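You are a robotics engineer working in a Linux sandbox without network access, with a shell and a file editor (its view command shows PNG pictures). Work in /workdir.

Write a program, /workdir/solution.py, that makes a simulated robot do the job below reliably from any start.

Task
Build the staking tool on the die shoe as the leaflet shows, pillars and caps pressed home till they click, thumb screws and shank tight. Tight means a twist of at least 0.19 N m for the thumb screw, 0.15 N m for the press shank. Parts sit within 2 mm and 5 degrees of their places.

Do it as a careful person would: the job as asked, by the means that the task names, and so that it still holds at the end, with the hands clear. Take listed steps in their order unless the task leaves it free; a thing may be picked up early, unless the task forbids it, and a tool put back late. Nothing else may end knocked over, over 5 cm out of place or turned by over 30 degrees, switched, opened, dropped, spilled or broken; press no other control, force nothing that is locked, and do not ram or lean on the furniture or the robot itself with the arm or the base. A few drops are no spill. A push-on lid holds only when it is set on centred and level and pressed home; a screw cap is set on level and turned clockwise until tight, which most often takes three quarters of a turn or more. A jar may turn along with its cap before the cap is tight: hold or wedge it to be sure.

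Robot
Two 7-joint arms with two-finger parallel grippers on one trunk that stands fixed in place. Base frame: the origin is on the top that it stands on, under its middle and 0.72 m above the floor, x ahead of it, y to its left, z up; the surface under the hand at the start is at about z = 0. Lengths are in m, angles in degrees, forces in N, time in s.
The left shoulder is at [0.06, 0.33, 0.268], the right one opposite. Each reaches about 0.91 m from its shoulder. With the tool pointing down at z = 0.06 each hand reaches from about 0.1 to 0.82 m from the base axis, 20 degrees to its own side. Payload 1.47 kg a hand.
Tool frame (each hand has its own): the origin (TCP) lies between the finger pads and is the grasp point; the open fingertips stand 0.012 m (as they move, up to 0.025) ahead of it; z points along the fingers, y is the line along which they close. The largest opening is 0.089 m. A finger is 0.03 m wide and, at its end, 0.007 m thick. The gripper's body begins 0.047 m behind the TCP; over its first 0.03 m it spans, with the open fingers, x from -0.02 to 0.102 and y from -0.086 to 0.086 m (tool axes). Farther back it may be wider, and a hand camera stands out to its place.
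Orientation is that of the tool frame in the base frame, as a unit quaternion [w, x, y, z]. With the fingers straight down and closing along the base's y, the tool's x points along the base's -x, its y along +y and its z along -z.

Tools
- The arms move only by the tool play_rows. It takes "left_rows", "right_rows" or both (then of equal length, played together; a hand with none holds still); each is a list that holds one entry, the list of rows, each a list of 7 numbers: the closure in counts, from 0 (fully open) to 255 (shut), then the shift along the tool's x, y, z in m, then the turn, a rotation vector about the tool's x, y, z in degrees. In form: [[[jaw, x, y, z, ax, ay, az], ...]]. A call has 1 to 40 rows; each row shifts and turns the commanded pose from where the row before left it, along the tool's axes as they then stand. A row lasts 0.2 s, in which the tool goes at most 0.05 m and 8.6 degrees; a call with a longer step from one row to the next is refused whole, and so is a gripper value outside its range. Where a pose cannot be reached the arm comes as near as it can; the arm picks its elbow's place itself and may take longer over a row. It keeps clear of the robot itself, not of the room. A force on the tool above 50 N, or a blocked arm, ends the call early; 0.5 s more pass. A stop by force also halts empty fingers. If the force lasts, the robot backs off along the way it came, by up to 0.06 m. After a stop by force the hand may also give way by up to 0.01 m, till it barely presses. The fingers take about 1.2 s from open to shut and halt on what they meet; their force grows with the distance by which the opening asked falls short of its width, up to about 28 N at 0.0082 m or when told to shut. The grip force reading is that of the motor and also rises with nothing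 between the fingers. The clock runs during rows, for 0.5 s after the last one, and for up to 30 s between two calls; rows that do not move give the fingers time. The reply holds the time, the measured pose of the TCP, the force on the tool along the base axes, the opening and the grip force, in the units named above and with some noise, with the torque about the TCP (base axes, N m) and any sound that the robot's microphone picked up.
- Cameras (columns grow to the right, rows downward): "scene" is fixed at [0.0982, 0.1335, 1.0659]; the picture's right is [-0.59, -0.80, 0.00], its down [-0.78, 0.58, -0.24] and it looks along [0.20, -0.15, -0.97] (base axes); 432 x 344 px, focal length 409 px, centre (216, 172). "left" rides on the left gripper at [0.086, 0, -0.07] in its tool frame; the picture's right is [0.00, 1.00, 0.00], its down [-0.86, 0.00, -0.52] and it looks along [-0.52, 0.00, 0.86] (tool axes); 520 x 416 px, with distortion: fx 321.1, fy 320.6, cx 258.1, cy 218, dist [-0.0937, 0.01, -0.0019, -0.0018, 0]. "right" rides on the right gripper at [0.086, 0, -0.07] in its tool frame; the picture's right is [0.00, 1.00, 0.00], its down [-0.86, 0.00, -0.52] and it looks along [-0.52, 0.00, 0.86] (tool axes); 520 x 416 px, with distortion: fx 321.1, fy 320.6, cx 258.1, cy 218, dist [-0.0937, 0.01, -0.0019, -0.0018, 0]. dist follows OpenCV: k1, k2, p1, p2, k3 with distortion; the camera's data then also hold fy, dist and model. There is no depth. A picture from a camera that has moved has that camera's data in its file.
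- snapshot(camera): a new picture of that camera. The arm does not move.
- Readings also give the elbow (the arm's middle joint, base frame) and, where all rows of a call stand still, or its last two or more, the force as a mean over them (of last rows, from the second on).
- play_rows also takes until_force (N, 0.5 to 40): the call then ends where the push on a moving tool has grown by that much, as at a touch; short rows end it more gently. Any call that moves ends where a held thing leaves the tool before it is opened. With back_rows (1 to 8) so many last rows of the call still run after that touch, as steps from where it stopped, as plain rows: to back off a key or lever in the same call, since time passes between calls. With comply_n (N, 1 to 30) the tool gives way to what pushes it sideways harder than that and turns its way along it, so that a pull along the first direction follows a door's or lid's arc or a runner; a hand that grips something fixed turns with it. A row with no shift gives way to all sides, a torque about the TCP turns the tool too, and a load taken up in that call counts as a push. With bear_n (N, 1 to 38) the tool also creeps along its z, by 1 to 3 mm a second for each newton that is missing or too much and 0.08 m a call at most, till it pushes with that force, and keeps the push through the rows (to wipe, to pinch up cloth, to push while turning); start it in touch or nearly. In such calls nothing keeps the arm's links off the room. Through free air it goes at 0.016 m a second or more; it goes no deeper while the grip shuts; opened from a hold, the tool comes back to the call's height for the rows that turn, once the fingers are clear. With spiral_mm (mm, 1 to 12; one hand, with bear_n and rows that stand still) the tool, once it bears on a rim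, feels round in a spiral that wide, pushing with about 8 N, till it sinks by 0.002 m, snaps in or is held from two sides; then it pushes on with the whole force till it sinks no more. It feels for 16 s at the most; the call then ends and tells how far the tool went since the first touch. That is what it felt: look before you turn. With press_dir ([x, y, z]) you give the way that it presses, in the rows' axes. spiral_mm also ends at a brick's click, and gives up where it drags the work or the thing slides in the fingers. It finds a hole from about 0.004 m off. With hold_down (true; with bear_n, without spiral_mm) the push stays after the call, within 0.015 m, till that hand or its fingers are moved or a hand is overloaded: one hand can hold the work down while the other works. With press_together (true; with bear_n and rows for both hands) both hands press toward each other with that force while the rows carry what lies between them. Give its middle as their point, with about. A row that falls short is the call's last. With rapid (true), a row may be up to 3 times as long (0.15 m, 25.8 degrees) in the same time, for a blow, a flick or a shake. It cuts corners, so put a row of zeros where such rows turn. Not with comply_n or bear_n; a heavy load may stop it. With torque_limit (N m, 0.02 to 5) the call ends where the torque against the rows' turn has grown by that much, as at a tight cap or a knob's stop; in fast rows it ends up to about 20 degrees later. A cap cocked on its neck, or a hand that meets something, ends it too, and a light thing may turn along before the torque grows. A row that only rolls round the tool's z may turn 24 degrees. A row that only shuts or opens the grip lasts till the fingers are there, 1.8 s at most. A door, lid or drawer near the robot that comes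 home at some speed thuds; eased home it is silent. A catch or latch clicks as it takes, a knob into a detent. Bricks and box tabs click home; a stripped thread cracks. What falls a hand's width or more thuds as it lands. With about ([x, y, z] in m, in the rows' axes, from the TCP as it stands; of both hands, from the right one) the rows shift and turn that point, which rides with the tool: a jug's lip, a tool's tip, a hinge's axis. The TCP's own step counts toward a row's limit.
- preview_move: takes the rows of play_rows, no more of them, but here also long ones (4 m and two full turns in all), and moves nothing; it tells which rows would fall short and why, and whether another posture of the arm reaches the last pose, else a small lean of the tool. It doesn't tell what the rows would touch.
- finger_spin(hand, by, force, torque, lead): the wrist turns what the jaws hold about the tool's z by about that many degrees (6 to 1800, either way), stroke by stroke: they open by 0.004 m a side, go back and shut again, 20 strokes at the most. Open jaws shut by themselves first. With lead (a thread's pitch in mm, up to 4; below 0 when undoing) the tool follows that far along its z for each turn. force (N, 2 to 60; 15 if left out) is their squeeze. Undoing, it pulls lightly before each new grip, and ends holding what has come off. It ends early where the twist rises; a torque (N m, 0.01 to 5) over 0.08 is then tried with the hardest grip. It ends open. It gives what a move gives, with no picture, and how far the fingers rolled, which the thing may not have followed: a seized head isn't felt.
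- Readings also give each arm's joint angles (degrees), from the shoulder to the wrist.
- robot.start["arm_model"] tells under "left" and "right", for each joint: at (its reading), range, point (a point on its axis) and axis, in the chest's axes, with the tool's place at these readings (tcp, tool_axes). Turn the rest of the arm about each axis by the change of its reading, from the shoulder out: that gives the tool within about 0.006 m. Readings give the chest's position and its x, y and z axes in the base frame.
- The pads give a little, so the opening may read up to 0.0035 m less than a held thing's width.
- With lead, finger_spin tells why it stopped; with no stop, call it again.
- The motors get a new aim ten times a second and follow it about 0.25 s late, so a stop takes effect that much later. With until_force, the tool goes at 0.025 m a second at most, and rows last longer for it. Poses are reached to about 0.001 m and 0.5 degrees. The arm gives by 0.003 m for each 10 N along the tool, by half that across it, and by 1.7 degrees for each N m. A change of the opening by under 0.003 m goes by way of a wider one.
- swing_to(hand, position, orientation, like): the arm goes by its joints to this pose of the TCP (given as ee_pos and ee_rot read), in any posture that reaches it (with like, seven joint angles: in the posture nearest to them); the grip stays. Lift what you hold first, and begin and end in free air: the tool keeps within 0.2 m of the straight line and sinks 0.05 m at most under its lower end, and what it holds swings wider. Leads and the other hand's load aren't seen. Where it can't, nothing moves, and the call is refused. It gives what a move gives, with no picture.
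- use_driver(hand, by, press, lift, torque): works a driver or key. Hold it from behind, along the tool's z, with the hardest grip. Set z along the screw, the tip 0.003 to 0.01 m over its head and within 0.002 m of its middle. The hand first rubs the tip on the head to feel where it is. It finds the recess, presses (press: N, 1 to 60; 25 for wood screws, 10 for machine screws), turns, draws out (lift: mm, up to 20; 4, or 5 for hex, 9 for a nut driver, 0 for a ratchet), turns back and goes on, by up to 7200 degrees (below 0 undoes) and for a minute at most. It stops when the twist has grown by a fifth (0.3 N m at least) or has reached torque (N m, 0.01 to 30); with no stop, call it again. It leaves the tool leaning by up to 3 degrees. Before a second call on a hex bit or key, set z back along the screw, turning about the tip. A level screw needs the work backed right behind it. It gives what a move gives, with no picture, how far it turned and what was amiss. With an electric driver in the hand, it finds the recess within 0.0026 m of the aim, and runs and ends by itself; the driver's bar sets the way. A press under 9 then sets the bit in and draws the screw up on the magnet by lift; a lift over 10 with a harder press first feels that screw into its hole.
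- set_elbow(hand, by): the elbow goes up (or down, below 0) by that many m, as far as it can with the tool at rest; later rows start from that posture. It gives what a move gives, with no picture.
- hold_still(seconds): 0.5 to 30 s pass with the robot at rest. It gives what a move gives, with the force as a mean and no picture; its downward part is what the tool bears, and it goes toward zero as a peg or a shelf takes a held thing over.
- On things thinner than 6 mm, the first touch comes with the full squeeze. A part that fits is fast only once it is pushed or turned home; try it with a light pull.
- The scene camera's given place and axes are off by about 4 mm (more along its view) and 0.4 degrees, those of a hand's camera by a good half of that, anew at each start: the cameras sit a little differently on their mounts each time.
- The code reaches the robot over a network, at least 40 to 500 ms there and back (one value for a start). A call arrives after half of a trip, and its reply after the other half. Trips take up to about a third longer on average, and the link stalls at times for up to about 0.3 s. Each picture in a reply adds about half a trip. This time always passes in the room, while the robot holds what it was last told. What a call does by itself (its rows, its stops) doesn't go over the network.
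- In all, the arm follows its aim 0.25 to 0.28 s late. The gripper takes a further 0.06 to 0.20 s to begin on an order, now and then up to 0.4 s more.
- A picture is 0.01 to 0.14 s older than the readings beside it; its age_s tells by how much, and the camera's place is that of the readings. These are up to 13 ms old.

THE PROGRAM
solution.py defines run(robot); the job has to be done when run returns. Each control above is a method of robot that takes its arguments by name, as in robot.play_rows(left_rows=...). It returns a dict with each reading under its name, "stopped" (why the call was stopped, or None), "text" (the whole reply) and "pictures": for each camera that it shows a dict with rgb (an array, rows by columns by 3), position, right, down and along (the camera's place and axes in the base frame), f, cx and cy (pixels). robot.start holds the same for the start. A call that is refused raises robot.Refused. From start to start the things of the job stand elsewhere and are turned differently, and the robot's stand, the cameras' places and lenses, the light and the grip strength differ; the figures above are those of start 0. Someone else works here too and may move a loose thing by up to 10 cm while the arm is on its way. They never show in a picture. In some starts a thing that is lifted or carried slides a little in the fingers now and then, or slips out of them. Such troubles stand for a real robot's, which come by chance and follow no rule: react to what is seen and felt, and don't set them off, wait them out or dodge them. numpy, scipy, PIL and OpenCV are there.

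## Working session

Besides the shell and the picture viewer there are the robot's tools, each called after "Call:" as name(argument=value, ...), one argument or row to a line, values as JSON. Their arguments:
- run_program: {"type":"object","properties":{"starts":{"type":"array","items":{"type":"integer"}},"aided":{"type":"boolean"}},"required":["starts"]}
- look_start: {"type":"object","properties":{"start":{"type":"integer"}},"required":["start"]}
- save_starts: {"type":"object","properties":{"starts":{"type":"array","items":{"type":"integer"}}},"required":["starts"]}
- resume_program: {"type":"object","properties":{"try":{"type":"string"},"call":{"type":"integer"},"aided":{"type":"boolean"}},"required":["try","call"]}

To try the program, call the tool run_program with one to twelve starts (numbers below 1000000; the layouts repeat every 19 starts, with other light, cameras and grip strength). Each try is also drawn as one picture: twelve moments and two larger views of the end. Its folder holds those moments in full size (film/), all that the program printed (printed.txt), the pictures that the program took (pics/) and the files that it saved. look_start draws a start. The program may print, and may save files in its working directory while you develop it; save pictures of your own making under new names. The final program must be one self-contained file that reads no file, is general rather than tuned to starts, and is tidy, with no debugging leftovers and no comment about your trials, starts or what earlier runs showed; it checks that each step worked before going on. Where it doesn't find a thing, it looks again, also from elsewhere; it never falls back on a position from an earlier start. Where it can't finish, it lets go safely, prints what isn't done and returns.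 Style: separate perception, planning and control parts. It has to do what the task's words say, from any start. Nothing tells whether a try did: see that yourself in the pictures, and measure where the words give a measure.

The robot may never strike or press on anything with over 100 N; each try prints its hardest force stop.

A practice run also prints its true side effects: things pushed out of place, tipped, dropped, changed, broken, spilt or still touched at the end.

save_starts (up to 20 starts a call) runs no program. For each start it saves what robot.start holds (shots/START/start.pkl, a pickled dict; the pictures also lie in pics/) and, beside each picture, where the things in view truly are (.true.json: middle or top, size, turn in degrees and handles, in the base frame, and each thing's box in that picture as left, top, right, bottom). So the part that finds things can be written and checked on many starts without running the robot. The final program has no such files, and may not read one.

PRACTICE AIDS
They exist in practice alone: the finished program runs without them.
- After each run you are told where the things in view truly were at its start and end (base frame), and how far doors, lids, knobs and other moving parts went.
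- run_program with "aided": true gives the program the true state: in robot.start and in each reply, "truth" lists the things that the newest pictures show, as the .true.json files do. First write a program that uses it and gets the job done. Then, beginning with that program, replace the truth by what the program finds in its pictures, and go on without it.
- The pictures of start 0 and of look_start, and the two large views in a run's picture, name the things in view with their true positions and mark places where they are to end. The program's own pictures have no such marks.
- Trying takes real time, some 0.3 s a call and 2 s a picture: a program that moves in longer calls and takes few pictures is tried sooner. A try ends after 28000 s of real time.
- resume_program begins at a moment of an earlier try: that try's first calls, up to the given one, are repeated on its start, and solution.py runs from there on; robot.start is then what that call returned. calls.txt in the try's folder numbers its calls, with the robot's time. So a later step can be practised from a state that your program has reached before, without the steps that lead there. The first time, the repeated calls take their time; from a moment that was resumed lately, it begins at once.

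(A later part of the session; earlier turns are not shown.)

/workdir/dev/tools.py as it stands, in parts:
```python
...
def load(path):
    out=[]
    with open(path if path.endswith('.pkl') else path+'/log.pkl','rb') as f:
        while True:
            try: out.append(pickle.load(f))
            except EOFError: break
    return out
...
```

```bash
cd /workdir; cat dev/src/15_body.py dev/src/20_vision.py
```

```text
# ==================================================================================================
# The robot's own shape
# ==================================================================================================

DOWN = pose(np.diag([-1.0, 1, -1]))
FULL_OPENING = 0.089
CAMERA_IN_TOOL = pose(np.array([[0, 1, 0], [-0.855, 0, -0.5187], [-0.5187, 0, 0.855]]).T, [0.086, 0, -0.07])


def tip_reach(opening):
    """How far the fingertips stand ahead of the TCP; the linkage carries them forward as they shut."""
    return np.sqrt(0.055 ** 2 - (0.0355 - (FULL_OPENING - opening) / 2) ** 2) - 0.030


def hand_boxes(opening):
    """The hand as boxes in the tool frame: rows of (low corner, high corner). Fingertips come first."""
    inner, tip = opening / 2 / MM, tip_reach(opening) / MM
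    fingers = [((-15, inner, tip - 12), (15, inner + 7, tip)),
               ((-15, inner, tip - 38), (15, inner + 11, tip - 12)),
               ((-16, inner, tip - 56), (16, inner + 19, tip - 38)),
               ((-18, 0, -80), (18, min(inner + 54, 87), tip - 54))]
    mirrored = [((x0, -y1, z0), (x1, -y0, z1)) for (x0, y0, z0), (x1, y1, z1) in fingers]
    body = [((-22, -56, -80), (36, 56, -47)), ((-40, -56, -160), (42, 56, -77)),
            ((70, -17, -105), (116, 17, -62)), ((36, -17, -135), (100, 17, -95))]
    return np.array([box for boxes in zip(fingers, mirrored) for box in boxes] + body) * MM


class Chain:
    """The kinematics of one arm, for many postures at once. Joint angles are in radians."""

    LINK_RADII = np.array([0.075, 0.075, 0.06, 0.05])

    def __init__(self, start, side):
        model, chest = start["arm_model"][side], np.array(start["chest position"])
        self.reference, self.limits = np.radians(model["at"]), np.radians(model["range"])
        self.pivots, self.axes = np.array(model["point"]) + chest, unit(np.array(model["axis"]))
        self.tool = pose(np.array(model["tool_axes"]).T, np.array(model["tcp"]) + chest)
        self.shoulder = self.pivots[1]
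        self.sense = np.sign(self.axes[0, 2])
        self.crosses = np.cross(np.eye(3), self.axes[:, None])

    def forward(self, postures):
        """The tool's frames, and the joints' pivots and axes."""
        angles = (postures - self.reference)[..., None, None]
        turns = np.eye(3) + np.sin(angles) * self.crosses + (1 - np.cos(angles)) * (self.crosses @ self.crosses)
        moves = pose(turns, self.pivots - (turns @ self.pivots[..., None])[..., 0])
        frames = np.stack(list(itertools.accumulate(np.moveaxis(moves, -3, 0), np.matmul)), axis=-3)
        pivots = (frames[..., :3, :3] @ self.pivots[..., None])[..., 0] + origin(frames)
        return frames[..., -1, :, :] @ self.tool, pivots, (frames[..., :3, :3] @ self.axes[..., None])[..., 0]

    def spine(self, postures):
        """Points along the arm from the shoulder to the back of the hand, joined by its links."""
        tool, pivots, _ = self.forward(postures)
        back = transform(tool, np.array([[0, 0, -0.27], [0, 0, -0.16]]))
        return np.concatenate([pivots[..., [1, 3, 5], :], back], axis=-2)

    def solids(self, posture, tool, opening):
        """The arm as (solid, frame) pairs."""
        ball = np.vstack([np.eye(3), -np.eye(3), unit(box_corners(*[(-1, 1)] * 3))])
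        spine = self.spine(posture)
        links = [np.vstack([a + radius * ball, b + radius * ball]) for a, b, radius in zip(spine, spine[1:], self.LINK_RADII)]
        links.append(np.vstack([ring(0.066, 0), ring(0.066, self.shoulder[2])]) + self.shoulder * [1, 1, 0])
        links.append(np.vstack([ring(0.055, 0), ring(0.055, 0.06)]))
        return ([(Solid(corners), np.eye(4)) for corners in links]
                + [(Solid(box_corners(*box.T)), tool) for box in hand_boxes(opening)])


# ==================================================================================================
# Perception: cameras and pictures
# ==================================================================================================

WIDTH, HEIGHT, FOCAL = 572, 464, 320.0
PRINCIPAL = np.array([WIDTH - 1, HEIGHT - 1]) / 2
MAT_COLOUR = np.array([49.0, 100.0, 79.0])

# Ranges of red/green, blue/green and green relative to the mat, in a picture balanced on the mat.
COLOUR_RANGES = {
    MAT: [((0.38, 0.64), (0.74, 0.86), (0.45, 1.5))],
    BLACK: [((0.85, 1.08), (0.92, 1.10), (0.05, 0.88)), ((0.45, 1.0), (0.75, 1.05), (0.05, 0.34))],
    STEEL: [((0.86, 1.05), (0.91, 1.04), (0.80, 4.0))],
    GOLD: [((0.68, 1.36), (0.14, 0.55), (0.40, 4.0))],
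    YELLOW: [((1.05, 1.30), (0.12, 0.38), (0.75, 4.0))],
    RED: [((1.40, 3.60), (0.68, 1.02), (0.12, 1.6))],
    BLUE: [((0.30, 0.85), (1.25, 2.80), (0.08, 1.5))],
    WOOD: [((0.97, 1.16), (0.67, 0.81), (0.45, 3.0))],
    PAPER: [((0.95, 1.08), (0.88, 1.03), (1.10, 4.0))],
}
DARK_FLOOR = 6.0
COLOUR_LOW, COLOUR_STEP, COLOUR_BINS = np.array([-1.4, -2.0, -2.6]), np.array([0.04, 0.04, 0.2]), (72, 76, 21)


def colour_table():
    """For each named colour and each colour code: how well they agree, from 0 to 1."""
    codes = np.indices(COLOUR_BINS).reshape(3, -1).T
    values = COLOUR_LOW + (codes + 0.5) * COLOUR_STEP

    def within(ranges):
        low, high = np.log(ranges).T
        beyond = np.maximum(0, np.maximum(low - values, values - high)) / [0.08, 0.06, 0.22]
        return np.exp(-0.5 * (beyond ** 2).sum(axis=1))

    table = [np.max([within(ranges) for ranges in COLOUR_RANGES[colour]], axis=0) for colour in range(MOTLEY)]
    return np.array(table + [1 - within(COLOUR_RANGES[MAT][0])], np.float32)


AGREEMENT = colour_table()


class Camera:
    """A hand camera: its lens, its colour balance, the error of its mount and that of its arm."""

    def __init__(self, picture):
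        lens = np.array([[picture["f"], 0, picture["cx"]], [0, picture["fy"], picture["cy"]], [0, 0, 1]])
        ideal = np.array([[FOCAL, 0, PRINCIPAL[0]], [0, FOCAL, PRINCIPAL[1]], [0, 0, 1]])
        self.maps = cv2.initUndistortRectifyMap(lens, np.array(picture["dist"]), None, ideal,
                                                (WIDTH, HEIGHT), cv2.CV_32FC1)
        rows, columns = picture["rgb"].shape[:2]
        u, v = (part[::2, ::2] for part in self.maps)
        self.blind = (u < 3) | (u > columns - 4) | (v < 3) | (v > rows - 4)
        self.mount, self.bias = np.eye(4), np.zeros(3)
        self.mat_colours = []

    def balance(self, rgb):
        """Gains that bring the mat, as this camera has seen it so far, to its standard colour."""
        pixels = rgb[::4, ::4].reshape(-1, 3).astype(float)
        red, green, blue = pixels.T
        mat = pixels[(green > 30) & (red < 0.72 * green) & (blue < 0.98 * green) & (blue > 0.55 * green)]
        if len(mat) > 0.1 * len(pixels):
            self.mat_colours.append(np.median(mat, axis=0))
        return MAT_COLOUR / np.median(self.mat_colours or [MAT_COLOUR], axis=0)


class View:
    """One picture, with maps of its colours and edges and a drawing of what is known to be in it."""

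    RAYS = np.dstack([(np.indices((HEIGHT, WIDTH))[::-1, ::2, ::2].transpose(1, 2, 0) + 0.5 - PRINCIPAL) / FOCAL,
                      np.ones((HEIGHT // 2, WIDTH // 2))]).astype(np.float32)

    def __init__(self, picture, camera, robot_solids):
        self.camera, self.robot_solids = camera, robot_solids
        axes = np.column_stack([picture["right"], picture["down"], picture["along"]])
        self.nominal = pose(Rotation.from_matrix(axes).as_matrix(), picture["position"])
        self.image = cv2.remap(picture["rgb"], *camera.maps, cv2.INTER_CUBIC, borderMode=cv2.BORDER_REPLICATE)
        self.gains = camera.balance(picture["rgb"]).astype(np.float32)
        balanced = cv2.GaussianBlur(np.minimum(self.image * self.gains, 255 * self.gains.min()), (0, 0), 0.7)
        self.codes = self._colour_codes(balanced)
        self.edges = self._edge_map(balanced)
        self.depth = self.expected = None

    @staticmethod
    def _colour_codes(balanced):
        red, green, blue = cv2.split(np.log(balanced + DARK_FLOOR))
        mat = np.log(MAT_COLOUR + DARK_FLOOR)
        values = (red - green, blue - green, green - mat[1])
        bins = [np.clip((value - low) / step, 0, count - 1).astype(np.int32)
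                for value, low, step, count in zip(values, COLOUR_LOW, COLOUR_STEP, COLOUR_BINS)]
        return np.ravel_multi_index(bins, COLOUR_BINS).astype(np.int32)

    @staticmethod
    def _edge_map(balanced):
        """Thin edges of like strength, as cosine and sine of twice the angle of their normals."""
        tones = cv2.GaussianBlur(np.sqrt(balanced + DARK_FLOOR), (0, 0), 0.6)
        dx, dy = (cv2.Sobel(tones, cv2.CV_32F, *order, scale=1 / 8) for order in ((1, 0), (0, 1)))
        channels = np.ones((1, 3), np.float32)
        cosine, sine = cv2.transform(dx * dx - dy * dy, channels), cv2.transform(2 * dx * dy, channels)
        power = cv2.magnitude(cosine, sine)
        scale = 127 / (cv2.dilate(power, np.ones((5, 5), np.uint8)) + 0.03)
        return cv2.merge([cosine * scale, sine * scale]).astype(np.int8)

    @property
    def frame(self):
        return shift(self.camera.bias) @ self.nominal @ self.camera.mount

    @staticmethod
    def pixels(points):
        """Where points given in the camera's frame appear."""
        return FOCAL * points[..., :2] / np.maximum(points[..., 2:], 0.01) + PRINCIPAL

    def project(self, points):
        local = transform(inverse(self.frame), points)
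        return self.pixels(local), local[..., 2]

    def look_up(self, points, tolerance):
        """Pixel indices of points in the camera's frame, and whether nothing known hides them."""
        spots = self.pixels(points) + 0.5
        columns = np.clip(spots[..., 0], 0, WIDTH - 1).astype(np.intp)
        rows = np.clip(spots[..., 1], 0, HEIGHT - 1).astype(np.intp)
        coarse = (rows >> 1) * (WIDTH // 2) + (columns >> 1)
        free = (points[..., 2] < self.depth.take(coarse) + tolerance) & (points[..., 2] > 0.03)
        return rows * WIDTH + columns, coarse, free

    def draw(self, things):
        """Draws the robot and these things afresh as what the picture is expected to show."""
        self.depth = np.full(self.camera.blind.shape, 9, np.float32)
        self.expected = np.full(self.camera.blind.shape, MAT, np.uint8)
        for solid, frame in self.robot_solids:
            self._draw_solid(solid, frame)
        self.depth = cv2.erode(self.depth, np.ones((3, 3), np.uint8))
        self.expected[self.depth < 9] = MOTLEY
        self.depth[self.camera.blind] = -1
        self.depth[[0, -1]] = self.depth[:, [0, -1]] = -1
        for thing in things:
            self.add(thing)

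    def add(self, thing):
        for solid in thing.shape.solids:
            self._draw_solid(solid, thing.frame)

    def _draw_solid(self, solid, frame):
        placed = inverse(self.frame) @ frame
        corners = transform(placed, solid.corners)
        if corners[:, 2].max() < 0.02:
            return
        spots = np.clip(self.pixels(corners) / 2, 0, [WIDTH // 2, HEIGHT // 2])
        (left, top), (right, bottom) = spots.min(axis=0).astype(int), np.ceil(spots.max(axis=0)).astype(int)
        if left == right or top == bottom:
            return
        window = np.s_[top:bottom + 1, left:right + 1]
        normals = solid.planes[:, :3] @ placed[:3, :3].T
        gaps = (normals @ origin(placed) - solid.planes[:, 3]).astype(np.float32)
        slopes = np.tensordot(normals.astype(np.float32), self.RAYS[window], (1, 2))
        crossings = gaps[:, None, None] / np.where(slopes == 0, np.float32(1e-9), slopes)
        enter = np.where(slopes < 0, crossings, -9).max(axis=0)
        leave = np.where(slopes >= 0, crossings, 9).min(axis=0)
        hit = (enter > 0.02) & (enter < leave) & (enter < self.depth[window])
        self.depth[window][hit], self.expected[window][hit] = enter[hit], solid.colour

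    def unexplained(self, colour):
        """Half-size map of how much better a colour suits each pixel than what is expected there."""
        codes = self.codes[::2, ::2]
        return (AGREEMENT[colour].take(codes) - AGREEMENT[self.expected, codes]) * (self.depth > 0)


class Grid:
    """Square cells over a region of the table, which is given by its low and high corner."""

    def __init__(self, region, cell):
        self.low, self.cell = np.array(region[0]), cell
        self.size = tuple(int(length / cell) + 1 for length in np.subtract(region[1], region[0]))

    def points(self, cells, height):
        return np.c_[self.low + cells * self.cell, np.full(len(cells), height)]

    def gather(self, views, maps, height):
        """The sum of the views' half-size maps over each cell at a height, and how many see it."""
        total, number = np.zeros((2, *self.size), np.float32)
        rows, columns = (np.arange(count, dtype=np.float32) for count in self.size)
        lens = np.array([[FOCAL / 2, 0, PRINCIPAL[0] / 2], [0, FOCAL / 2, PRINCIPAL[1] / 2], [0, 0, 1]])
        cells = np.array([[0, self.cell, self.low[0]], [self.cell, 0, self.low[1]], [0, 0, height], [0, 0, 1]])
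        for view, values in zip(views, maps):
            plane = (lens @ inverse(view.frame)[:3] @ cells).astype(np.float32)
            shown, limit = (cv2.warpPerspective(image, plane, self.size[::-1], flags=cv2.WARP_INVERSE_MAP)
                            for image in (values, view.depth))
            depth = np.add.outer(plane[2, 1] * rows + plane[2, 2], plane[2, 0] * columns)
            seen = (depth > 0.03) & (depth < limit + 4 * MM)
            total += shown * seen
            number += seen
        return total, number


# ==================================================================================================
# Perception: fitting shapes to pictures
# ==================================================================================================

Fit = namedtuple("Fit", "frame merit quality")

ON_SURFACE = np.diag([1.0, 1, 0, 0, 0, 1])
ANY_WAY = np.eye(6)
COMPASS = ring(1, 0, 12)[:, :2].astype(np.float32)


def evidence(shape, frames, views):
    """How much the views speak for the shape at each frame, and how much of it they could see.

    Colours count where they differ from what would be seen without it, edges where they run as its
    own do. Steel that mirrors the table has no colour of its own. A full view counts about 1.
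    """
    support, cover = np.zeros((2, len(frames)))
    for view in views:
        spots, depths = view.project(origin(frames))
        margin = FOCAL * shape.radius / np.maximum(depths, 0.01)
        near = (np.abs(spots - PRINCIPAL) < PRINCIPAL + margin[:, None]).all(axis=1) & (depths > 0)
        if not near.any():
            continue
        camera = inverse(view.frame)
        spun, skin_seen, edges_seen = shape.face(frames[near], origin(view.frame))
        placed = (camera @ spun).astype(np.float32)
        rotations = np.swapaxes(placed[:, :3, :3], 1, 2)
        for gain, weight in (_skin_evidence(shape, view, placed, rotations, skin_seen, camera[:3, 2]),
                             _edge_evidence(shape, view, placed, rotations, edges_seen)):
            support[near] += (gain * weight).sum(axis=1) / 2
            cover[near] += weight.sum(axis=1) / 2
        support[near] -= _overflow(shape, view, placed)
    return support, cover


def _skin_evidence(shape, view, placed, rotations, seen, up):
    skin = shape.skin
    points = transform(placed, skin.points.astype(np.float32))
    normals = skin.normals.astype(np.float32) @ rotations
    toward = -points / np.sqrt(np.einsum("nmk,nmk->nm", points, points))[..., None]
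    facing = np.einsum("nmk,nmk->nm", normals, toward)
    mirrors_table = (skin.colours == STEEL) & (2 * facing * (normals @ up) - toward @ up < 0.2)
    fine, coarse, free = view.look_up(points, 2 * MM)
    codes = view.codes.take(fine)
    own, other = AGREEMENT[skin.colours, codes], AGREEMENT[view.expected.take(coarse), codes]
    weight = np.maximum(facing, 0) * (seen & free & ~mirrors_table) * (skin.areas / shape.mean_area)
    return own * (2 - other) - 1, weight


def _overflow(shape, view, placed):
    """The share of the shape's outline beyond which one of its colours goes on unexplained."""
    corners = transform(placed, shape.corners.astype(np.float32))
    rim = np.take_along_axis(corners, (view.pixels(corners) @ COMPASS.T).argmax(axis=1)[..., None], axis=1)
    rim[..., :2] += COMPASS * (1 * MM + 3.5 * rim[..., 2:] / FOCAL)
    sides = np.roll(rim, -1, axis=1) - rim
    fine, coarse, free = view.look_up(rim + np.multiply.outer([0.125, 0.375, 0.625, 0.875], sides), 2 * MM)
    codes = view.codes.take(fine)
    own = np.max([AGREEMENT[colour].take(codes) for colour in shape.colours], axis=0)
    strange = np.maximum(own - AGREEMENT[view.expected.take(coarse), codes], 0) * free
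    lengths = np.linalg.norm(sides[..., :2], axis=2)
    return (strange.mean(axis=0) * lengths).sum(axis=1) / lengths.sum(axis=1)


def _edge_samples(shape, placed, rotations):
    """The edge samples in the camera's frame, and their spans across the line of sight."""
    points = transform(placed, shape.edges.points.astype(np.float32))
    spans = shape.edges.spans.astype(np.float32) @ rotations
    return points, spans[..., :2] - points[..., :2] * (spans[..., 2:] / np.maximum(points[..., 2:], 0.01))


def _edge_evidence(shape, view, placed, rotations, seen):
    points, spans = _edge_samples(shape, placed, rotations)
    fine, _, free = view.look_up(points, 2 * MM)
    du, dv = spans[..., 0], spans[..., 1]
    length = np.hypot(du, dv) + 1e-9
    edges = view.edges.reshape(-1, 2).take(fine, axis=0)
    match = (edges[..., 0] * (dv * dv - du * du) - edges[..., 1] * (2 * du * dv)) / (127 * length * length)
    return 2 * np.maximum(match, 0) - 0.35, length * (seen & free) / (6 * np.sqrt(shape.mean_area))


def climb(shape, frames, views, freedom, reach, rng, tries=14):
    """Improves each frame by random steps that shrink from the given reach to a millimetre."""
    lever = np.repeat([1, 1.2 / shape.radius], 3)
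    support = evidence(shape, frames, views)[0]
    for size in np.geomspace(reach, 1 * MM, np.linalg.matrix_rank(freedom) + 1):
        steps = (rng.normal(size=(len(frames), tries, 6)) * lever * size) @ freedom.T
        trials = nudge(frames[:, None], steps * rng.uniform(0.2, 1, (len(frames), tries, 1)))
        scores = evidence(shape, trials.reshape(-1, 4, 4), views)[0].reshape(len(frames), tries)
        best = np.arange(len(frames)), scores.argmax(axis=1)
        frames = np.where((scores[best] > support)[:, None, None], trials[best], frames)
        support = np.maximum(scores[best], support)
    return frames


def edge_equations(shape, frame, view, reach, tolerance=2 * MM):
    """Matches the shape's edges with the picture's, up to reach pixels off.

    Returns weighted linear equations for a nudge of the shape and for a change of the camera's mount
    and bias, and the misses in pixels that they are to make good.
    """
    camera = view.frame
    spun, _, seen = shape.face(frame[None], origin(camera))
    placed = inverse(camera) @ spun
    points, spans = (array[0] for array in _edge_samples(shape, placed, np.swapaxes(placed[:, :3, :3], 1, 2)))
    keep = seen[0] & view.look_up(points, tolerance)[2]
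    points, spans = points[keep], spans[keep]
    if not len(points):
        return np.zeros((0, 6)), np.zeros((0, 9)), np.zeros(0)
    normals = unit(spans[:, ::-1] * [-1, 1])
    offsets = np.arange(-reach - 1.5, reach + 1.6, 0.5)
    spots = (view.pixels(points)[:, None] + offsets[:, None] * normals[:, None]).astype(np.float32)
    along = (normals[:, None, ::-1] * [-1, 1]).astype(np.float32)
    lines = sum(cv2.remap(view.image, spots + step * along, None, cv2.INTER_CUBIC) * view.gains for step in (-1, 0, 1))
    slopes = np.linalg.norm(lines[:, 4:] + lines[:, 3:-1] - lines[:, 1:-3] - lines[:, :-4], axis=2) / 9
    before, middle, after = slopes[:, :-2], slopes[:, 1:-1], slopes[:, 2:]
    offsets = offsets[3:-3]
    appeal = np.sqrt(middle) * ((middle >= before) & (middle > after)) / (1 + (1.5 * offsets / reach) ** 2)
    best = np.arange(len(points)), appeal.argmax(axis=1)
    bend = np.minimum(before[best] - 2 * middle[best] + after[best], -1e-6)
    misses = offsets[best[1]] + np.clip(0.25 * (before[best] - after[best]) / bend, -0.25, 0.25)
    extent = FOCAL * np.linalg.norm(spans, axis=1) / points[:, 2]
    weights = (appeal[best] > 0) * middle[best] ** 2 / (middle[best] ** 2 + 16) * np.minimum(extent / 8, 1)
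    weights = np.sqrt(weights) / (1 + (2.5 * misses / reach) ** 2)
    pulls = FOCAL * np.c_[normals, -(normals * points[:, :2]).sum(axis=1) / points[:, 2]] / points[:, 2:]
    turns = np.cross(points - origin(placed[0]), pulls)
    for_shape = np.c_[pulls @ camera[:3, :3].T, turns @ camera[:3, :3].T]
    for_camera = -np.c_[pulls, np.cross(points, pulls), for_shape[:, :3]]
    return for_shape * weights[:, None], for_camera * weights[:, None], misses * weights


def refine(shape, frame, views, freedom, doubt=3 * MM):
    """Settles a frame that is nearly right on the edges in the views, and rates it."""
    spread = freedom * np.repeat([doubt, doubt / shape.radius], 3)
    moved = np.zeros(6)
    for reach in (4, 3, 2, 2, 1.5):
        equations = [edge_equations(shape, nudge(frame, spread @ moved), view, reach) for view in views]
        slopes = np.vstack([equation[0] for equation in equations]) @ spread
        misses = np.concatenate([equation[2] for equation in equations])
        moved = moved + np.linalg.solve(slopes.T @ slopes + np.eye(6), slopes.T @ misses - moved)
    return rate(shape, nudge(frame, spread @ moved), views)


def rate(shape, frame, views):
    support, cover = (value[0] for value in evidence(shape, frame[None], views))
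    return Fit(frame, support - 0.15 * cover, support / (cover + 0.1))


def sweep(shape, rest, lift, grid, plans):
    """For each cell of the grid, the best frame of the shape resting there, and a rough score.

    The score sets what is seen of the shape from above against the margin around it.
    plans(colour, height) gives the unexplained colour of each cell.
    """
    laid = shift(Z * (lift + shape.depth_below(rest))) @ rest
    spun, seen, _ = shape.face(laid[None], Z)
    points, upward = transform(spun[0], shape.skin.points), shape.skin.normals @ spun[0, 2, :3]
    top = seen[0] & (upward > 0.5)
    points, weights = points[top], (upward * shape.skin.areas)[top]
    layers = np.c_[shape.skin.colours[top], np.round((points[:, 2].max() - points[:, 2]) / (4 * grid.cell))]
    outline = transform(laid, shape.corners)[:, :2]
    rim = outline[(outline @ COMPASS.T).argmax(axis=0)] + COMPASS * (2 * MM + grid.cell)
    sides = np.roll(rim, -1, axis=0) - rim
    margin = (rim + np.multiply.outer(midpoints(6, 1), sides)).reshape(-1, 2)
    lengths = np.tile(np.linalg.norm(sides, axis=1), 6)
    beside = layers[cKDTree(points[:, :2]).query(margin)[1]]
    terms = []
    for layer in np.unique(layers, axis=0):
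        inside, outside = (layers == layer).all(axis=1), (beside == layer).all(axis=1)
        if weights[inside].sum() > 0.05 * weights.sum():
            terms.append((plans(int(layer[0]), points[inside, 2].mean()), np.vstack([points[inside, :2], margin[outside]]),
                          np.r_[weights[inside] / weights.sum(), -1.3 * lengths[outside] / lengths.sum()]))
    yaws = shape.yaws(rest)
    half = int(np.linalg.norm(margin, axis=1).max() / grid.cell) + 2
    scores = np.zeros((len(yaws), *grid.size), np.float32)
    for (score, spin), (plan, spots, shares) in itertools.product(zip(scores, turn(Z, yaws)), terms):
        kernel = np.zeros((2 * half + 1, 2 * half + 1), np.float32)
        np.add.at(kernel, tuple(np.round(spots @ spin[:2, :2].T / grid.cell).astype(int).T + half), shares)
        score += cv2.filter2D(plan, -1, kernel, borderType=cv2.BORDER_CONSTANT)
    best = scores.max(axis=0)
    peaks = np.nonzero((best > 0.05) & (best == cv2.dilate(best, np.ones((5, 5), np.uint8))))
    return shift(grid.points(np.transpose(peaks), 0)) @ turn(Z, yaws[scores[:, *peaks].argmax(axis=0)]) @ laid, best[peaks]


def distinct(shape, frames, support, count):
    """The best supported frames that are not much alike."""
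    marks = transform(frames, np.array([Z if isinstance(shape, Turned) else X + Y, np.zeros(3)]) * shape.radius)
    chosen, left = [], support > 0
    while left.any() and len(chosen) < count:
        chosen.append(np.where(left, support, -np.inf).argmax())
        left &= np.linalg.norm(marks - marks[chosen[-1]], axis=2).max(axis=1) > 0.6 * shape.radius
    return frames[chosen]


def search(shape, views, region, rests, lifts, freedom, count, rng):
    """Fits of the shape to what is unexplained in a region of the table, best first."""
    grid = Grid(region, np.clip(shape.radius / 14, 2 * MM, 8 * MM))

    @functools.cache
    def plans(colour, height):
        total, number = grid.gather(views, [view.unexplained(colour) for view in views], height)
        return np.maximum(total / (number + 0.3), 0)

    found = [sweep(shape, rest, lift, grid, lambda colour, height: plans(colour, round(height / grid.cell) * grid.cell))
             for rest in rests for lift in lifts]
    frames = distinct(shape, *map(np.concatenate, zip(*found)), 20 + 10 * count)
    for keep, reach in ((4 + 3 * count, 2 * grid.cell), (2 + 2 * count, grid.cell)):
        if len(frames):
            frames = distinct(shape, frames, 9 + evidence(shape, frames, views)[0], keep)
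            frames = climb(shape, frames, views, freedom, reach, rng)
    return sorted((refine(shape, frame, views, freedom) for frame in frames), key=lambda fit: -fit.merit)


def calibrate(things, views, rng):
    """Adjusts the cameras' errors and the places of things on the table until all edges agree."""
    cameras = list(dict.fromkeys(view.camera for view in views))
    first = 9 * len(cameras)
    stiffness = np.tile(np.repeat([3 * MM, np.radians(0.3), 0.5 * MM], 3), len(cameras)) ** -2
    sightings = [(view, entry) for view, entry in itertools.product(views, enumerate(things))
                 if evidence(entry[1].shape, entry[1].frame[None], [view])[1] > 0.3]
    for leap, reach in ((6 * MM, 4), (3 * MM, 3), (0, 3), (0, 3), (0, 2), (0, 2), (0, 1.5), (0, 1.5)):
        errors = np.concatenate([np.r_[twist_between(np.eye(4), camera.mount), camera.bias] for camera in cameras])
        normal = np.diag(np.r_[stiffness, np.ones(3 * len(things))])
        wanted = np.r_[-stiffness * errors, np.zeros(3 * len(things))]
        for view, (number, thing) in sightings:
            frame = climb(thing.shape, thing.frame[None], [view], ON_SURFACE, leap, rng, 30)[0] if leap else thing.frame
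            for_shape, for_camera, misses = edge_equations(thing.shape, frame, view, reach)
            misses = misses + for_shape @ twist_between(thing.frame, frame)
            slopes = np.c_[for_camera, for_shape[:, [0, 1, 5]]]
            unknowns = np.r_[9 * cameras.index(view.camera) + np.arange(9), first + 3 * number + np.arange(3)]
            normal[np.ix_(unknowns, unknowns)] += slopes.T @ slopes
            wanted[unknowns] += slopes.T @ misses
        steps = np.linalg.solve(normal, wanted)
        for camera, step in zip(cameras, steps[:first].reshape(-1, 9)):
            camera.mount, camera.bias = camera.mount @ nudge(np.eye(4), step[:6]), camera.bias + step[6:]
        for thing, (dx, dy, spin) in zip(things, steps[first:].reshape(-1, 3)):
            thing.frame = nudge(thing.frame, np.array([dx, dy, 0, 0, 0, spin]))
```

```bash
cd /workdir; cat dev/build.py dev/rec.py dev/tools.py dev/off.py dev/ref.py tmp/t1.py
```

```text
import sys,glob
src=sorted(glob.glob('/workdir/dev/src/*.py'))
out=sys.argv[1] if len(sys.argv)>1 else '/workdir/dev/lib.py'
text=''.join(open(f).read() for f in src).rstrip()+'\n'
for extra in sys.argv[2:]: text+='\n\n'+open(extra).read()
open(out,'w').write(text)
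class Rec:
    """Logs all calls and replies to log.pkl in the run folder."""
    def __init__(s,robot):
        s._r=robot; s.start=robot.start; s.Refused=robot.Refused
        s._f=open('log.pkl','wb'); s._dump('start',{},robot.start)
    def _dump(s,n,k,rep):
        pickle.dump((n,k,rep),s._f); s._f.flush()
    def __getattr__(s,n):
        f=getattr(s._r,n)
        def g(**k):
            rep=f(**k); s._dump(n,k,rep); return rep
        return g
import pickle, numpy as np, cv2, json, glob, os
def load(path):
    out=[]
    with open(path if path.endswith('.pkl') else path+'/log.pkl','rb') as f:
        while True:
            try: out.append(pickle.load(f))
            except EOFError: break
    return out
def pics(log):
    return [(i,c,p) for i,(n,k,r) in enumerate(log) for c,p in r.get('pictures',{}).items()]
def proj(p,X):
    R=np.array([p['right'],p['down'],p['along']]); c=(np.asarray(X)-p['position'])@R.T
    x=c[...,0]/c[...,2]; y=c[...,1]/c[...,2]
    k1,k2,p1,p2,_=p.get('dist',np.zeros(5)); r=x*x+y*y; g=1+k1*r+k2*r*r
    return np.stack([p['f']*(x*g+2*p1*x*y+p2*(r+2*x*x))+p['cx'],p.get('fy',p['f'])*(y*g+p1*(r+2*y*y)+2*p2*x*y)+p['cy']],-1)
def ortho(p,c,z,w,h,res,yaw=0):
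    a=np.radians(yaw); ex=np.array([np.cos(a),np.sin(a),0]); ey=np.array([-np.sin(a),np.cos(a),0])
    u,v=np.meshgrid(np.arange(-w/2,w/2,res),np.arange(-h/2,h/2,res))
    X=np.array([c[0],c[1],z])-u[...,None]*ey-v[...,None]*ex
    q=proj(p,X).astype(np.float32)
    return cv2.remap(p['rgb'],q[...,0],q[...,1],cv2.INTER_CUBIC)
def save(path,rgb): cv2.imwrite(path,np.ascontiguousarray(rgb[:,:,::-1]))
def grid(ims,cols):
    ims=list(ims)
    h=max(i.shape[0] for i in ims); w=max(i.shape[1] for i in ims)
    ims=[cv2.copyMakeBorder(i,0,h-i.shape[0],0,w-i.shape[1],0) for i in ims]
    while len(ims)%cols: ims.append(ims[0]*0)
    return np.vstack([np.hstack(ims[r:r+cols]) for r in range(0,len(ims),cols)])
def plane(p,o,eu,ev,ur,vr,res,gridmm=10,gain=1.0):
    """Picture p seen on the plane o+u*eu+v*ev (v up), with a grid."""
    u,v=np.meshgrid(np.arange(ur[0],ur[1],res),np.arange(vr[1],vr[0],-res))
    X=np.array(o)+u[...,None]*np.array(eu)+v[...,None]*np.array(ev)
    q=proj(p,X).astype(np.float32)
    im=cv2.remap(p['rgb'],q[...,0],q[...,1],cv2.INTER_CUBIC)
    im=(255*(im/255.)**(1/gain)).astype(np.uint8)
    ov=im.copy()
    if gridmm:
        for a in range(int(np.ceil(ur[0]*1000/gridmm))*gridmm,int(ur[1]*1000)+1,gridmm):
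            x=int(round((a/1000-ur[0])/res)); cv2.line(ov,(x,0),(x,9999),(255,0,0) if a==0 else (255,255,0),1)
            if a%(2*gridmm)==0: cv2.putText(im,str(a),(x+1,10),0,0.35,(255,0,255),1); cv2.putText(ov,str(a),(x+1,10),0,0.35,(255,0,255),1)
        for a in range(int(np.ceil(vr[0]*1000/gridmm))*gridmm,int(vr[1]*1000)+1,gridmm):
            y=int(round((vr[1]-a/1000)/res)); cv2.line(ov,(0,y),(9999,y),(255,0,0) if a==0 else (255,255,0),1)
            if a%(2*gridmm)==0: cv2.putText(im,str(a),(1,y-1),0,0.35,(255,0,255),1); cv2.putText(ov,str(a),(1,y-1),0,0.35,(255,0,255),1)
    return cv2.addWeighted(im,0.72,ov,0.28,0)
def corr(p,m):
    from scipy.spatial.transform import Rotation as Rot
    m=np.array(m)*np.array([1e-3]*3+[np.pi/180]*3)
    R=np.array([p['right'],p['down'],p['along']]).T
    R2=R@Rot.from_rotvec(m[3:6]).as_matrix()
    q=dict(p); q['position']=p['position']+R@m[:3]; q['right'],q['down'],q['along']=R2.T
    return q
M0={'left':[1.488,3.228,2.4,0.042,0.053,0.705],'right':[-1.979,1.816,0.346,-0.001,0.075,0.714]}
import sys,time,pickle; sys.path.insert(0,'/workdir/dev')
from lib import *
from tools import load,grid,save
np.set_printoptions(precision=2,suppress=True,linewidth=160)
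def quat(q): return Rotation.from_quat([q[1],q[2],q[3],q[0]]).as_matrix()
def views_of(log,cams=None,sel=None):
    st=log[0][2]; ch={s:Chain(st,s) for s in ('left','right')}
    cams=cams or {s:Camera(st['pictures'][s]) for s in ch}
    out=[]; last=st
    for i,(n,k,r) in enumerate(log):
        if 'left_ee_pos' in r or 'right_ee_pos' in r: last={**last,**r}
        if n=='snapshot' and k['camera']!='scene' and (sel is None or i in sel):
            sol=[]
            for s in ch: sol+=ch[s].solids(np.radians(last[s+'_joint angles']),pose(quat(last[s+'_ee_rot']),last[s+'_ee_pos']),last[s+'_opening'])
            v=View(r['pictures'][k['camera']],cams[k['camera']],sol); v.i=i; v.truth=r.get('truth',[]); v.last=last; v.side=k['camera']; out.append(v)
    return out,cams
def overlay(v,things,scale=1,col=(255,0,255),shade=False):
    im=cv2.resize(v.image,None,fx=scale,fy=scale,interpolation=cv2.INTER_CUBIC)
    if shade:
        m=cv2.resize(((v.expected==MOTLEY)|(v.depth<0)).astype(np.uint8),im.shape[1::-1],interpolation=cv2.INTER_NEAREST)>0
        im[m]=(im[m]*0.7+np.array([60,0,60])).astype(np.uint8)
    for t in things:
        spun,_,seen=t.shape.face(t.frame[None],origin(v.frame))
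        P=transform(spun[0],t.shape.edges.points)[seen[0]]
        uv,d=v.project(P)
        for (a,b),z in zip((uv+0.5)*scale-0.5,d):
            if z>0.03 and 0<=a<im.shape[1]-1 and 0<=b<im.shape[0]-1: im[int(round(b)),int(round(a))]=col
    return im
def crop(v,things,centre,half=0.04,out=260,**k):
    uv,d=v.project(np.array([centre])); h=half*FOCAL/d[0]; s=out/(2*h)
    M=np.array([[s,0,out/2-s*uv[0,0]],[0,s,out/2-s*uv[0,1]]])
    im=cv2.warpAffine(v.image,M,(out,out),flags=cv2.INTER_CUBIC)
    for t in things:
        spun,_,seen=t.shape.face(t.frame[None],origin(v.frame))
        q,_=v.project(transform(spun[0],t.shape.edges.points)[seen[0]])
        for a,b in q@M[:,:2].T+M[:,2]:
            if 0<=a<out-1 and 0<=b<out-1: im[int(round(b)),int(round(a))]=(255,0,255)
    return im
def alltruth(log,name):
    return np.array(sorted({tuple(t['centre'])+(t['tilt'],t['yaw']) for n,k,r in log for t in r.get('truth',[]) if t['name']==name})).reshape(-1,5)
"""Reference scenes from the truth of a run."""
from off import *
KINDS={s.name:s for s in (DOWEL,POST,PILLAR,SPRING,PUNCH,SCREW,SHANK,CAP,ANVIL,PLATE,BACKING)}
def frame_of(t,shape,flip=False):
    c=np.array(t['centre'])
    if t['tilt']<5:
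        F=shift(c)@turn(Z,t['yaw']); F[2,3]=c[2] if c[2]-shape.size[2]/2>0.002 else shape.size[2]/2; return F
    return shift(c)@turn(Z,t['yaw']+(180 if flip else 0))@turn(Y,t['tilt'])
def reference(s,log,V):
    ts={(t['name'],tuple(t['centre'])):t for n,k,r in log for t in r.get('truth',[])}
    for f in glob.glob(f'/workdir/shots/{s%19}/pics/*.true.json'):
        for t in json.load(open(f))['things']: ts.setdefault((t['name'],tuple(t['centre'])),t)
    pil=min([t['centre'] for t in ts.values() if t['name']=='guide pillar'],key=lambda c:c[1])
    things=[Thing(SHOE,shift([pil[0]-0.105,pil[1]-0.285,0.01])@turn(Z,90)),Thing(RACK,shift([pil[0]-0.055,pil[1]-0.035,0.01])@turn(Z,-90))]
    for v in V: v.draw(things)
    for t in ts.values():
        if t['name'] in KINDS:
            sh=KINDS[t['name']]
            F=frame_of(t,sh)
            if t['tilt']>=5:
                C=np.array([shift(t['centre'])@turn(Z,a)@turn(Y,t['tilt']) for a in range(0,360,3)]); C[:,2,3]=sh.depth_below(C)
                k=evidence(sh,C,V)[0].argmax(); F=C[k]; print('lying',t['name'],t['yaw'],k*3)
            things.append(Thing(sh,F))
    for v in V: v.draw(things)
    return things
import glob,json
ALL={**KINDS,SHOE.name:SHOE,RACK.name:RACK,LEAFLET.name:LEAFLET}
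def loadref(s,cams):
    ts,m=pickle.load(open(f'/workdir/tmp/ref{s}.pkl','rb'))
    for k in cams: cams[k].mount=m[k]
    return [Thing(ALL[n],F) for n,F in ts]
import sys; sys.path.insert(0,'/workdir/dev')
from off import *
s=int(sys.argv[1]); log=load(f'runs/007_start{s}')
t=time.time(); V,cams=views_of(log); print('views',len(V),time.time()-t)
t=time.time()
for v in V: v.draw([])
print('draw',time.time()-t)
rng=np.random.default_rng(0)
inside=lambda p:(p[:,0]>0.0)&(p[:,0]<0.72)&(abs(p[:,1])<0.9)
things=[]
for shape,n in [(RACK,1),(SHOE,1),(LEAFLET,2),(BACKING,1),(PLATE,1),(SPRING,2),(ANVIL,1),(SCREW,2),(POST,2),(CAP,2),(PILLAR,2),(SHANK,1),(PUNCH,2),(DOWEL,2)]:
    t=time.time()
    fits=search(shape,V,((0.0,-0.7),(0.72,1.0 if shape is LEAFLET else 0.7)),shape.rests,(0.004,) if shape is PILLAR else (0.,),ON_SURFACE,n,rng)
    tr=alltruth(log,shape.name)
    def err(f): return '%.1f'%(np.linalg.norm(tr[:,:3]-origin(f.frame),axis=1).min()*1000) if len(tr) else '?'
    print(shape.name[:7],'%.1fs'%(time.time()-t),' | '.join('%d,%d t%.0f s%.1f q%.2f e%s'%(*(origin(f.frame)[:2]*1000).round(),angle_between(f.frame[:3,2],Z),f.merit,f.quality,err(f)) for f in fits[:n+1]))
    k=0
    for f in fits:
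        if k<n and f.quality>0.2 and all(np.linalg.norm(origin(f.frame)-o.position)>0.012+(0.3 if o.shape is shape is LEAFLET else 0) for o in things):
            things.append(Thing(shape,f.frame)); k+=1
            for v in V: v.add(things[-1])
    for x in tr:
        if not any(np.linalg.norm(x[:3]-o.position)<0.005 and o.shape is shape for o in things): print('    MISSED',x*[1000,1000,1000,1,1])
    if shape is PLATE:
        t=time.time(); [v.draw([x for x in things if x.shape is LEAFLET]) for v in V]; calibrate([x for x in things if x.shape is not LEAFLET],V,rng); print('cal',time.time()-t,[np.r_[twist_between(np.eye(4),c.mount),c.bias]*np.repeat([1000,57.3,1000],3) for c in cams.values()])
        for v in V: v.draw(things)
pickle.dump(([(t.shape.name,t.frame) for t in things],{k:c.mount for k,c in cams.items()}),open(f'tmp/things{s}.pkl','wb'))
save(f'tmp/m{s}.png',grid([overlay(V[i],things,shade=True) for i in (0,1,6,11,12,13,14,17,18)],3))
```

```bash
cd /workdir; cat tmp/mech.py | head -250; cat dev/base0.py | head -120
```

```text
def run(robot):
    robot,L,Rr=setup(robot)
    s=int(os.getcwd().split('start')[-1]); d=D[s]
    import sys; sys.stdout=open('out.txt','w',buffering=1)
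    pil=min(d['guide pillar'],key=lambda a:a[1]); S=np.array([pil[0]-0.105,pil[1]-0.285,0])
    off={0:0,2:0,5:0.001,6:0.0015,16:0.001,3:0,1:0}[s]*np.array([0.7,0.7,0])
    park=lambda A: swing(A,[0.25,0.62 if A is L else -0.62,0.32],rz(90 if A is L else -90)@DOWN)
    park(L); park(Rr); cur=None
    # name, k, y, length, width, grip depth, entry z, expected bottom z
    steps=[('dowel pin',0,-23,30,8,9,20,2),('dowel pin',1,23,30,8,9,20,2),('anvil block',0,0,16,40,11,36,20),
      ('stop post',0,-47,58,15,14,20,2),('stop post',1,47,58,15,14,20,2),('guide pillar',0,-72,92,16,20,20,2),('guide pillar',1,72,92,16,20,20,2),
      ('die spring',0,-72,48,26,16,98,20),('die spring',1,72,48,26,16,98,20),('punch plate',0,0,12,44,9,98,66),('backing plate',0,0,16,44,11,90,78),
      ('thumb screw',0,-33,39,24,9,96,76),('thumb screw',1,33,39,24,9,96,76),('press shank',0,0,55,24,14,96,90),('pillar cap',0,-72,15,24,10,98,84),('pillar cap',1,72,15,24,10,98,84)]
    for name,k,y,ln,w,gd,ze,zb in steps:
        y,ln,w,gd,ze,zb=np.array([y,ln,w,gd,ze,zb])/1000
        print('=====',name,k)
        if len(d.get(name,[]))<=k or d[name][k][4]>20: print('skip'); continue
        c=np.array(d[name][k][:3]); box=w>0.03
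        A=L if c[1]>0 else Rr
        if np.hypot(c[0]-0.06,abs(c[1])-0.33)<0.215: A=Rr if A is L else L
        sg=1 if A is L else -1
        if cur is not None and cur is not A: park(cur)
        cur=A
        yaw=90*sg
        if box: yaw=d[name][k][3]; yaw=(yaw-90*sg+90)%180-90+90*sg
        if name=='guide pillar': yaw=90*sg
        R=rz(yaw)@DOWN; p=c+[0,0,ln/2-gd+tipz(w)]
        grip(A,jawfor(w+0.014))
        if not swing(A,[p[0],p[1],0.2],R): continue
        t=truth(A.snap(),name,c)
        if t:
            c=np.array(t['centre']); p=c+[0,0,ln/2-gd+tipz(w)]
            if t['tilt']>10: print('tilted',t); continue
        fine(A,p+[0,0,0.04],R); A.go(p,R,step=0.01,until_force=8); fine(A,p,R,n=2)
        grip(A,255); st(A,'shut'); hold=A.p-c; hold[2]=A.p[2]-(c[2]-ln/2)
        if A.rep[A.side+'_opening']<w-0.004: grip(A,0); A.go([p[0],p[1],0.2],R); continue
        zt=0.125+hold[2]
        rep=A.go([p[0],p[1],zt],R,step=0.02)
        R2=rz(90*sg)@DOWN; hold[:2]=(R2@R.T@hold)[:2]
        goal=S+[0,y,0]+hold+off
        if not rep['stopped']: rep=A.go([goal[0],goal[1],zt],R2,step=0.025)
        if rep['stopped']: st(A,'LOST'); grip(A,0); continue
        fine(A,goal+[0,0,ze+0.008],R2,step=0.015); st(A,'hover')
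        t=truth(A.snap(),name,A.p); print('in hand',t and (R2.T@(np.array(t['centre'])-A.p)*1000,t['tilt'],t['yaw']),'expected',R2.T@(np.array([0,0,ln/2])-hold)*1000)
        if t and abs(t['centre'][2]-ln/2+hold[2]-A.p[2])>0.0012: hold[2]=A.p[2]-t['centre'][2]+ln/2; goal[2]=hold[2]
        def rep_(tag): st(A,tag+' zb=%.1f'%((A.p[2]-hold[2])*1000))
        A.go(goal+[0,0,zb-0.003],R2,step=0.004,until_force=6); rep_('down')
        still=[[255,0,0,0,0,0,0]]
        A.play(still*6,bear_n=8); rep_('bear8')
        if A.p[2]-hold[2]>ze-0.006 and name not in ('press shank',):
            A.play(still*4,bear_n=12,spiral_mm=4); rep_('spiral'); print(A.rep['text'][:600])
        if name in ('guide pillar','pillar cap'):
            for f in (15,22,30,38):
                A.play(still*8,bear_n=f); rep_('bear%d'%f)
                if 'click' in str(A.rep.get('heard')): break
        if name in ('thumb screw','press shank'):
            for i in range(3):
                A.upd(robot.finger_spin(hand=A.side,by=1800,force=25,torque=0.3,lead=1.0 if name=='thumb screw' else 1.5)); rep_('spin'); print(A.rep['text'][:900])
                if 'twist' in A.rep['text']: break
        grip(A,jawfor(w+0.010)); rep_('open')
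        A.go(A.p+[0,0,0.05],R2,step=0.015); A.go([A.p[0],A.p[1],0.2],R2)
        t=truth(A.snap(),name,S+[0,y,0.05]); print('RESULT',name,t and ((np.array(t['centre'])-S)*1000,t['tilt'],t['yaw'],t['foot_top_z']))
    park(cur)
    for yaw,pitch in ((-90,55),(180,50),(0,35)):
        swing(Rr,*viewpose(S+[0,0,0.06],0.22,yaw,pitch)); r=Rr.snap()
    print(r['truth'])
import numpy as np, cv2, time, os, pickle
from scipy.spatial.transform import Rotation as Rot
np.set_printoptions(precision=4, suppress=True)
DOWN = np.diag([-1.,1,-1])
def rz(d): return Rot.from_euler('z',d,degrees=True).as_matrix()
def ry(d): return Rot.from_euler('y',d,degrees=True).as_matrix()
def rx(d): return Rot.from_euler('x',d,degrees=True).as_matrix()
def q2m(q): return Rot.from_quat([q[1],q[2],q[3],q[0]]).as_matrix()
def m2q(m):
    q=Rot.from_matrix(m).as_quat(); return [float(q[3]),float(q[0]),float(q[1]),float(q[2])]
class Arm:
    def __init__(s,robot,side):
        s.r=robot; s.side=side; s.jaw=0; s.upd(robot.start)
    def upd(s,rep):
        s.rep=rep
        s.p=np.array(rep[s.side+'_ee_pos']); s.R=q2m(rep[s.side+'_ee_rot'])
        return rep
    def rows(s,p,R,step=0.04,turn=8,jaw=None):
        p=np.array(p,float)
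        if jaw is not None: s.jaw=jaw
        rv=Rot.from_matrix(s.R.T@R).as_rotvec(degrees=True)
        n=int(max(1,np.ceil(np.linalg.norm(p-s.p)/step),np.ceil(np.linalg.norm(rv)/turn)))
        rows=[]; Rc=s.R.copy(); dR=Rot.from_rotvec(rv/n,degrees=True).as_matrix()
        for i in range(n):
            rows.append([int(s.jaw)]+list(map(float,Rc.T@(p-s.p)/n))+list(map(float,rv/n))); Rc=Rc@dR
        return rows
    def play(s,rows,**k):
        return s.upd(s.r.play_rows(**{s.side+'_rows':[rows]},**k))
    def go(s,p,R=None,step=0.04,turn=8,jaw=None,**k):
        R=s.R if R is None else R
        rows=s.rows(p,R,step,turn,jaw)
        for i in range(0,len(rows),40):
            rep=s.play(rows[i:i+40],**k)
            if rep['stopped']: break
        print('go',s.side,np.array(p),'err mm',(s.p-p)*1000,'deg',Rot.from_matrix(s.R@R.T).as_rotvec(degrees=True),rep['stopped'],rep['time_s'],rep[s.side+'_joint angles'])
        return rep
    def snap(s):
        return s.r.snapshot(camera=s.side)
CAM=np.array([0.086,0,-0.07])
```

```bash
cd /workdir; ls start0/pics shots/5/pics runs/008_start2 runs/008_start2/film; python - <<'E'
import json,glob
for s in (5,):
    seen={}
    for f in glob.glob(f'/workdir/shots/{s}/pics/*.true.json'):
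        for t in json.load(open(f))['things']: seen[(t['name'],tuple(t['centre']))]=t
    for k,t in seen.items(): print(t)
E
```

```text
runs/008_start2:
calls.txt
film
film.png
log.pkl
out.txt
pics
printed.txt
solution.py

runs/008_start2/film:
00_0s.png
01_22s.png
02_47s.png
03_86s.png
04_111s.png
05_145s.png
06_183s.png
07_227s.png
08_284s.png
09_397s.png
10_614s.png
11_764s.png

shots/5/pics:
000_left.json
000_left.png
000_left.true.json
000_right.json
000_right.png
000_right.true.json
000_scene.json
000_scene.png
000_scene.true.json

start0/pics:
000_left.json
000_left.png
000_right.json
000_right.png
000_scene.json
000_scene.png
{'name': 'anvil block', 'centre': [0.285, -0.343, 0.008], 'size': [0.068, 0.04, 0.016], 'yaw': -176.0, 'tilt': 0, 'foot_top_z': [0.0, 0.016]}
{'name': 'punch plate', 'centre': [0.367, -0.108, 0.006], 'size': [0.176, 0.044, 0.012], 'yaw': 174.0, 'tilt': 0, 'foot_top_z': [0.0, 0.012]}
{'name': 'backing plate', 'centre': [0.137, 0.129, 0.008], 'size': [0.096, 0.044, 0.016], 'yaw': -72.0, 'tilt': 0, 'foot_top_z': [0.0, 0.016]}
{'name': 'dowel pin', 'centre': [0.383, 0.089, 0.015], 'size': [0.008, 0.008, 0.03], 'yaw': 99.0, 'tilt': 0, 'foot_top_z': [0.0, 0.03], 'box': [-25, 100, -4, 113]}
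{'name': 'die spring', 'centre': [0.115, -0.058, 0.024], 'size': [0.026, 0.025, 0.048], 'yaw': 127.0, 'tilt': 0, 'foot_top_z': [0.0, 0.048]}
{'name': 'staking punch', 'centre': [0.428, 0.122, 0.004], 'size': [0.011, 0.011, 0.044], 'yaw': 166.0, 'tilt': 86, 'foot_top_z': [-0.003, 0.012], 'box': [9, 132, 43, 146]}
{'name': 'stop post', 'centre': [0.434, 0.359, 0.029], 'size': [0.015, 0.015, 0.058], 'yaw': -117.0, 'tilt': 0, 'foot_top_z': [0.0, 0.058], 'box': [186, 134, 205, 159]}
{'name': 'die spring', 'centre': [0.283, -0.021, 0.024], 'size': [0.026, 0.025, 0.048], 'yaw': 9.0, 'tilt': 0, 'foot_top_z': [0.0, 0.048]}
{'name': 'staking punch', 'centre': [0.401, 0.026, 0.004], 'size': [0.011, 0.011, 0.044], 'yaw': 171.0, 'tilt': 86, 'foot_top_z': [-0.004, 0.013]}
{'name': 'guide pillar', 'centre': [0.373, 0.485, 0.05], 'size': [0.016, 0.016, 0.092], 'yaw': -90.0, 'tilt': 0, 'foot_top_z': [0.004, 0.096], 'box': [295, 85, 320, 115]}
{'name': 'pillar cap', 'centre': [0.328, -0.198, 0.008], 'size': [0.024, 0.024, 0.015], 'yaw': 66.0, 'tilt': 0, 'foot_top_z': [0.0, 0.015]}
{'name': 'guide pillar', 'centre': [0.373, 0.435, 0.05], 'size': [0.016, 0.016, 0.092], 'yaw': -90.0, 'tilt': 0, 'foot_top_z': [0.004, 0.096], 'box': [251, 85, 268, 113]}
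{'name': 'thumb screw', 'centre': [0.268, 0.268, 0.008], 'size': [0.024, 0.024, 0.039], 'yaw': 175.0, 'tilt': 73, 'foot_top_z': [-0.012, 0.028], 'box': [82, -14, 119, 6]}
{'name': 'pillar cap', 'centre': [0.345, 0.087, 0.008], 'size': [0.024, 0.024, 0.015], 'yaw': -4.0, 'tilt': 0, 'foot_top_z': [0.0, 0.015], 'box': [-24, 63, -8, 86]}
{'name': 'press shank', 'centre': [0.397, 0.576, 0.028], 'size': [0.025, 0.025, 0.055], 'yaw': 176.0, 'tilt': 0, 'foot_top_z': [0.0, 0.055], 'box': [362, 102, 397, 134]}
{'name': 'leaflet', 'centre': [0.577, 0.15, 0.133], 'size': [0.42, 0.193, 0.265], 'yaw': -90.0, 'tilt': 0, 'foot_top_z': [0.0, 0.265], 'box': [-28, 172, 215, 431]}
```

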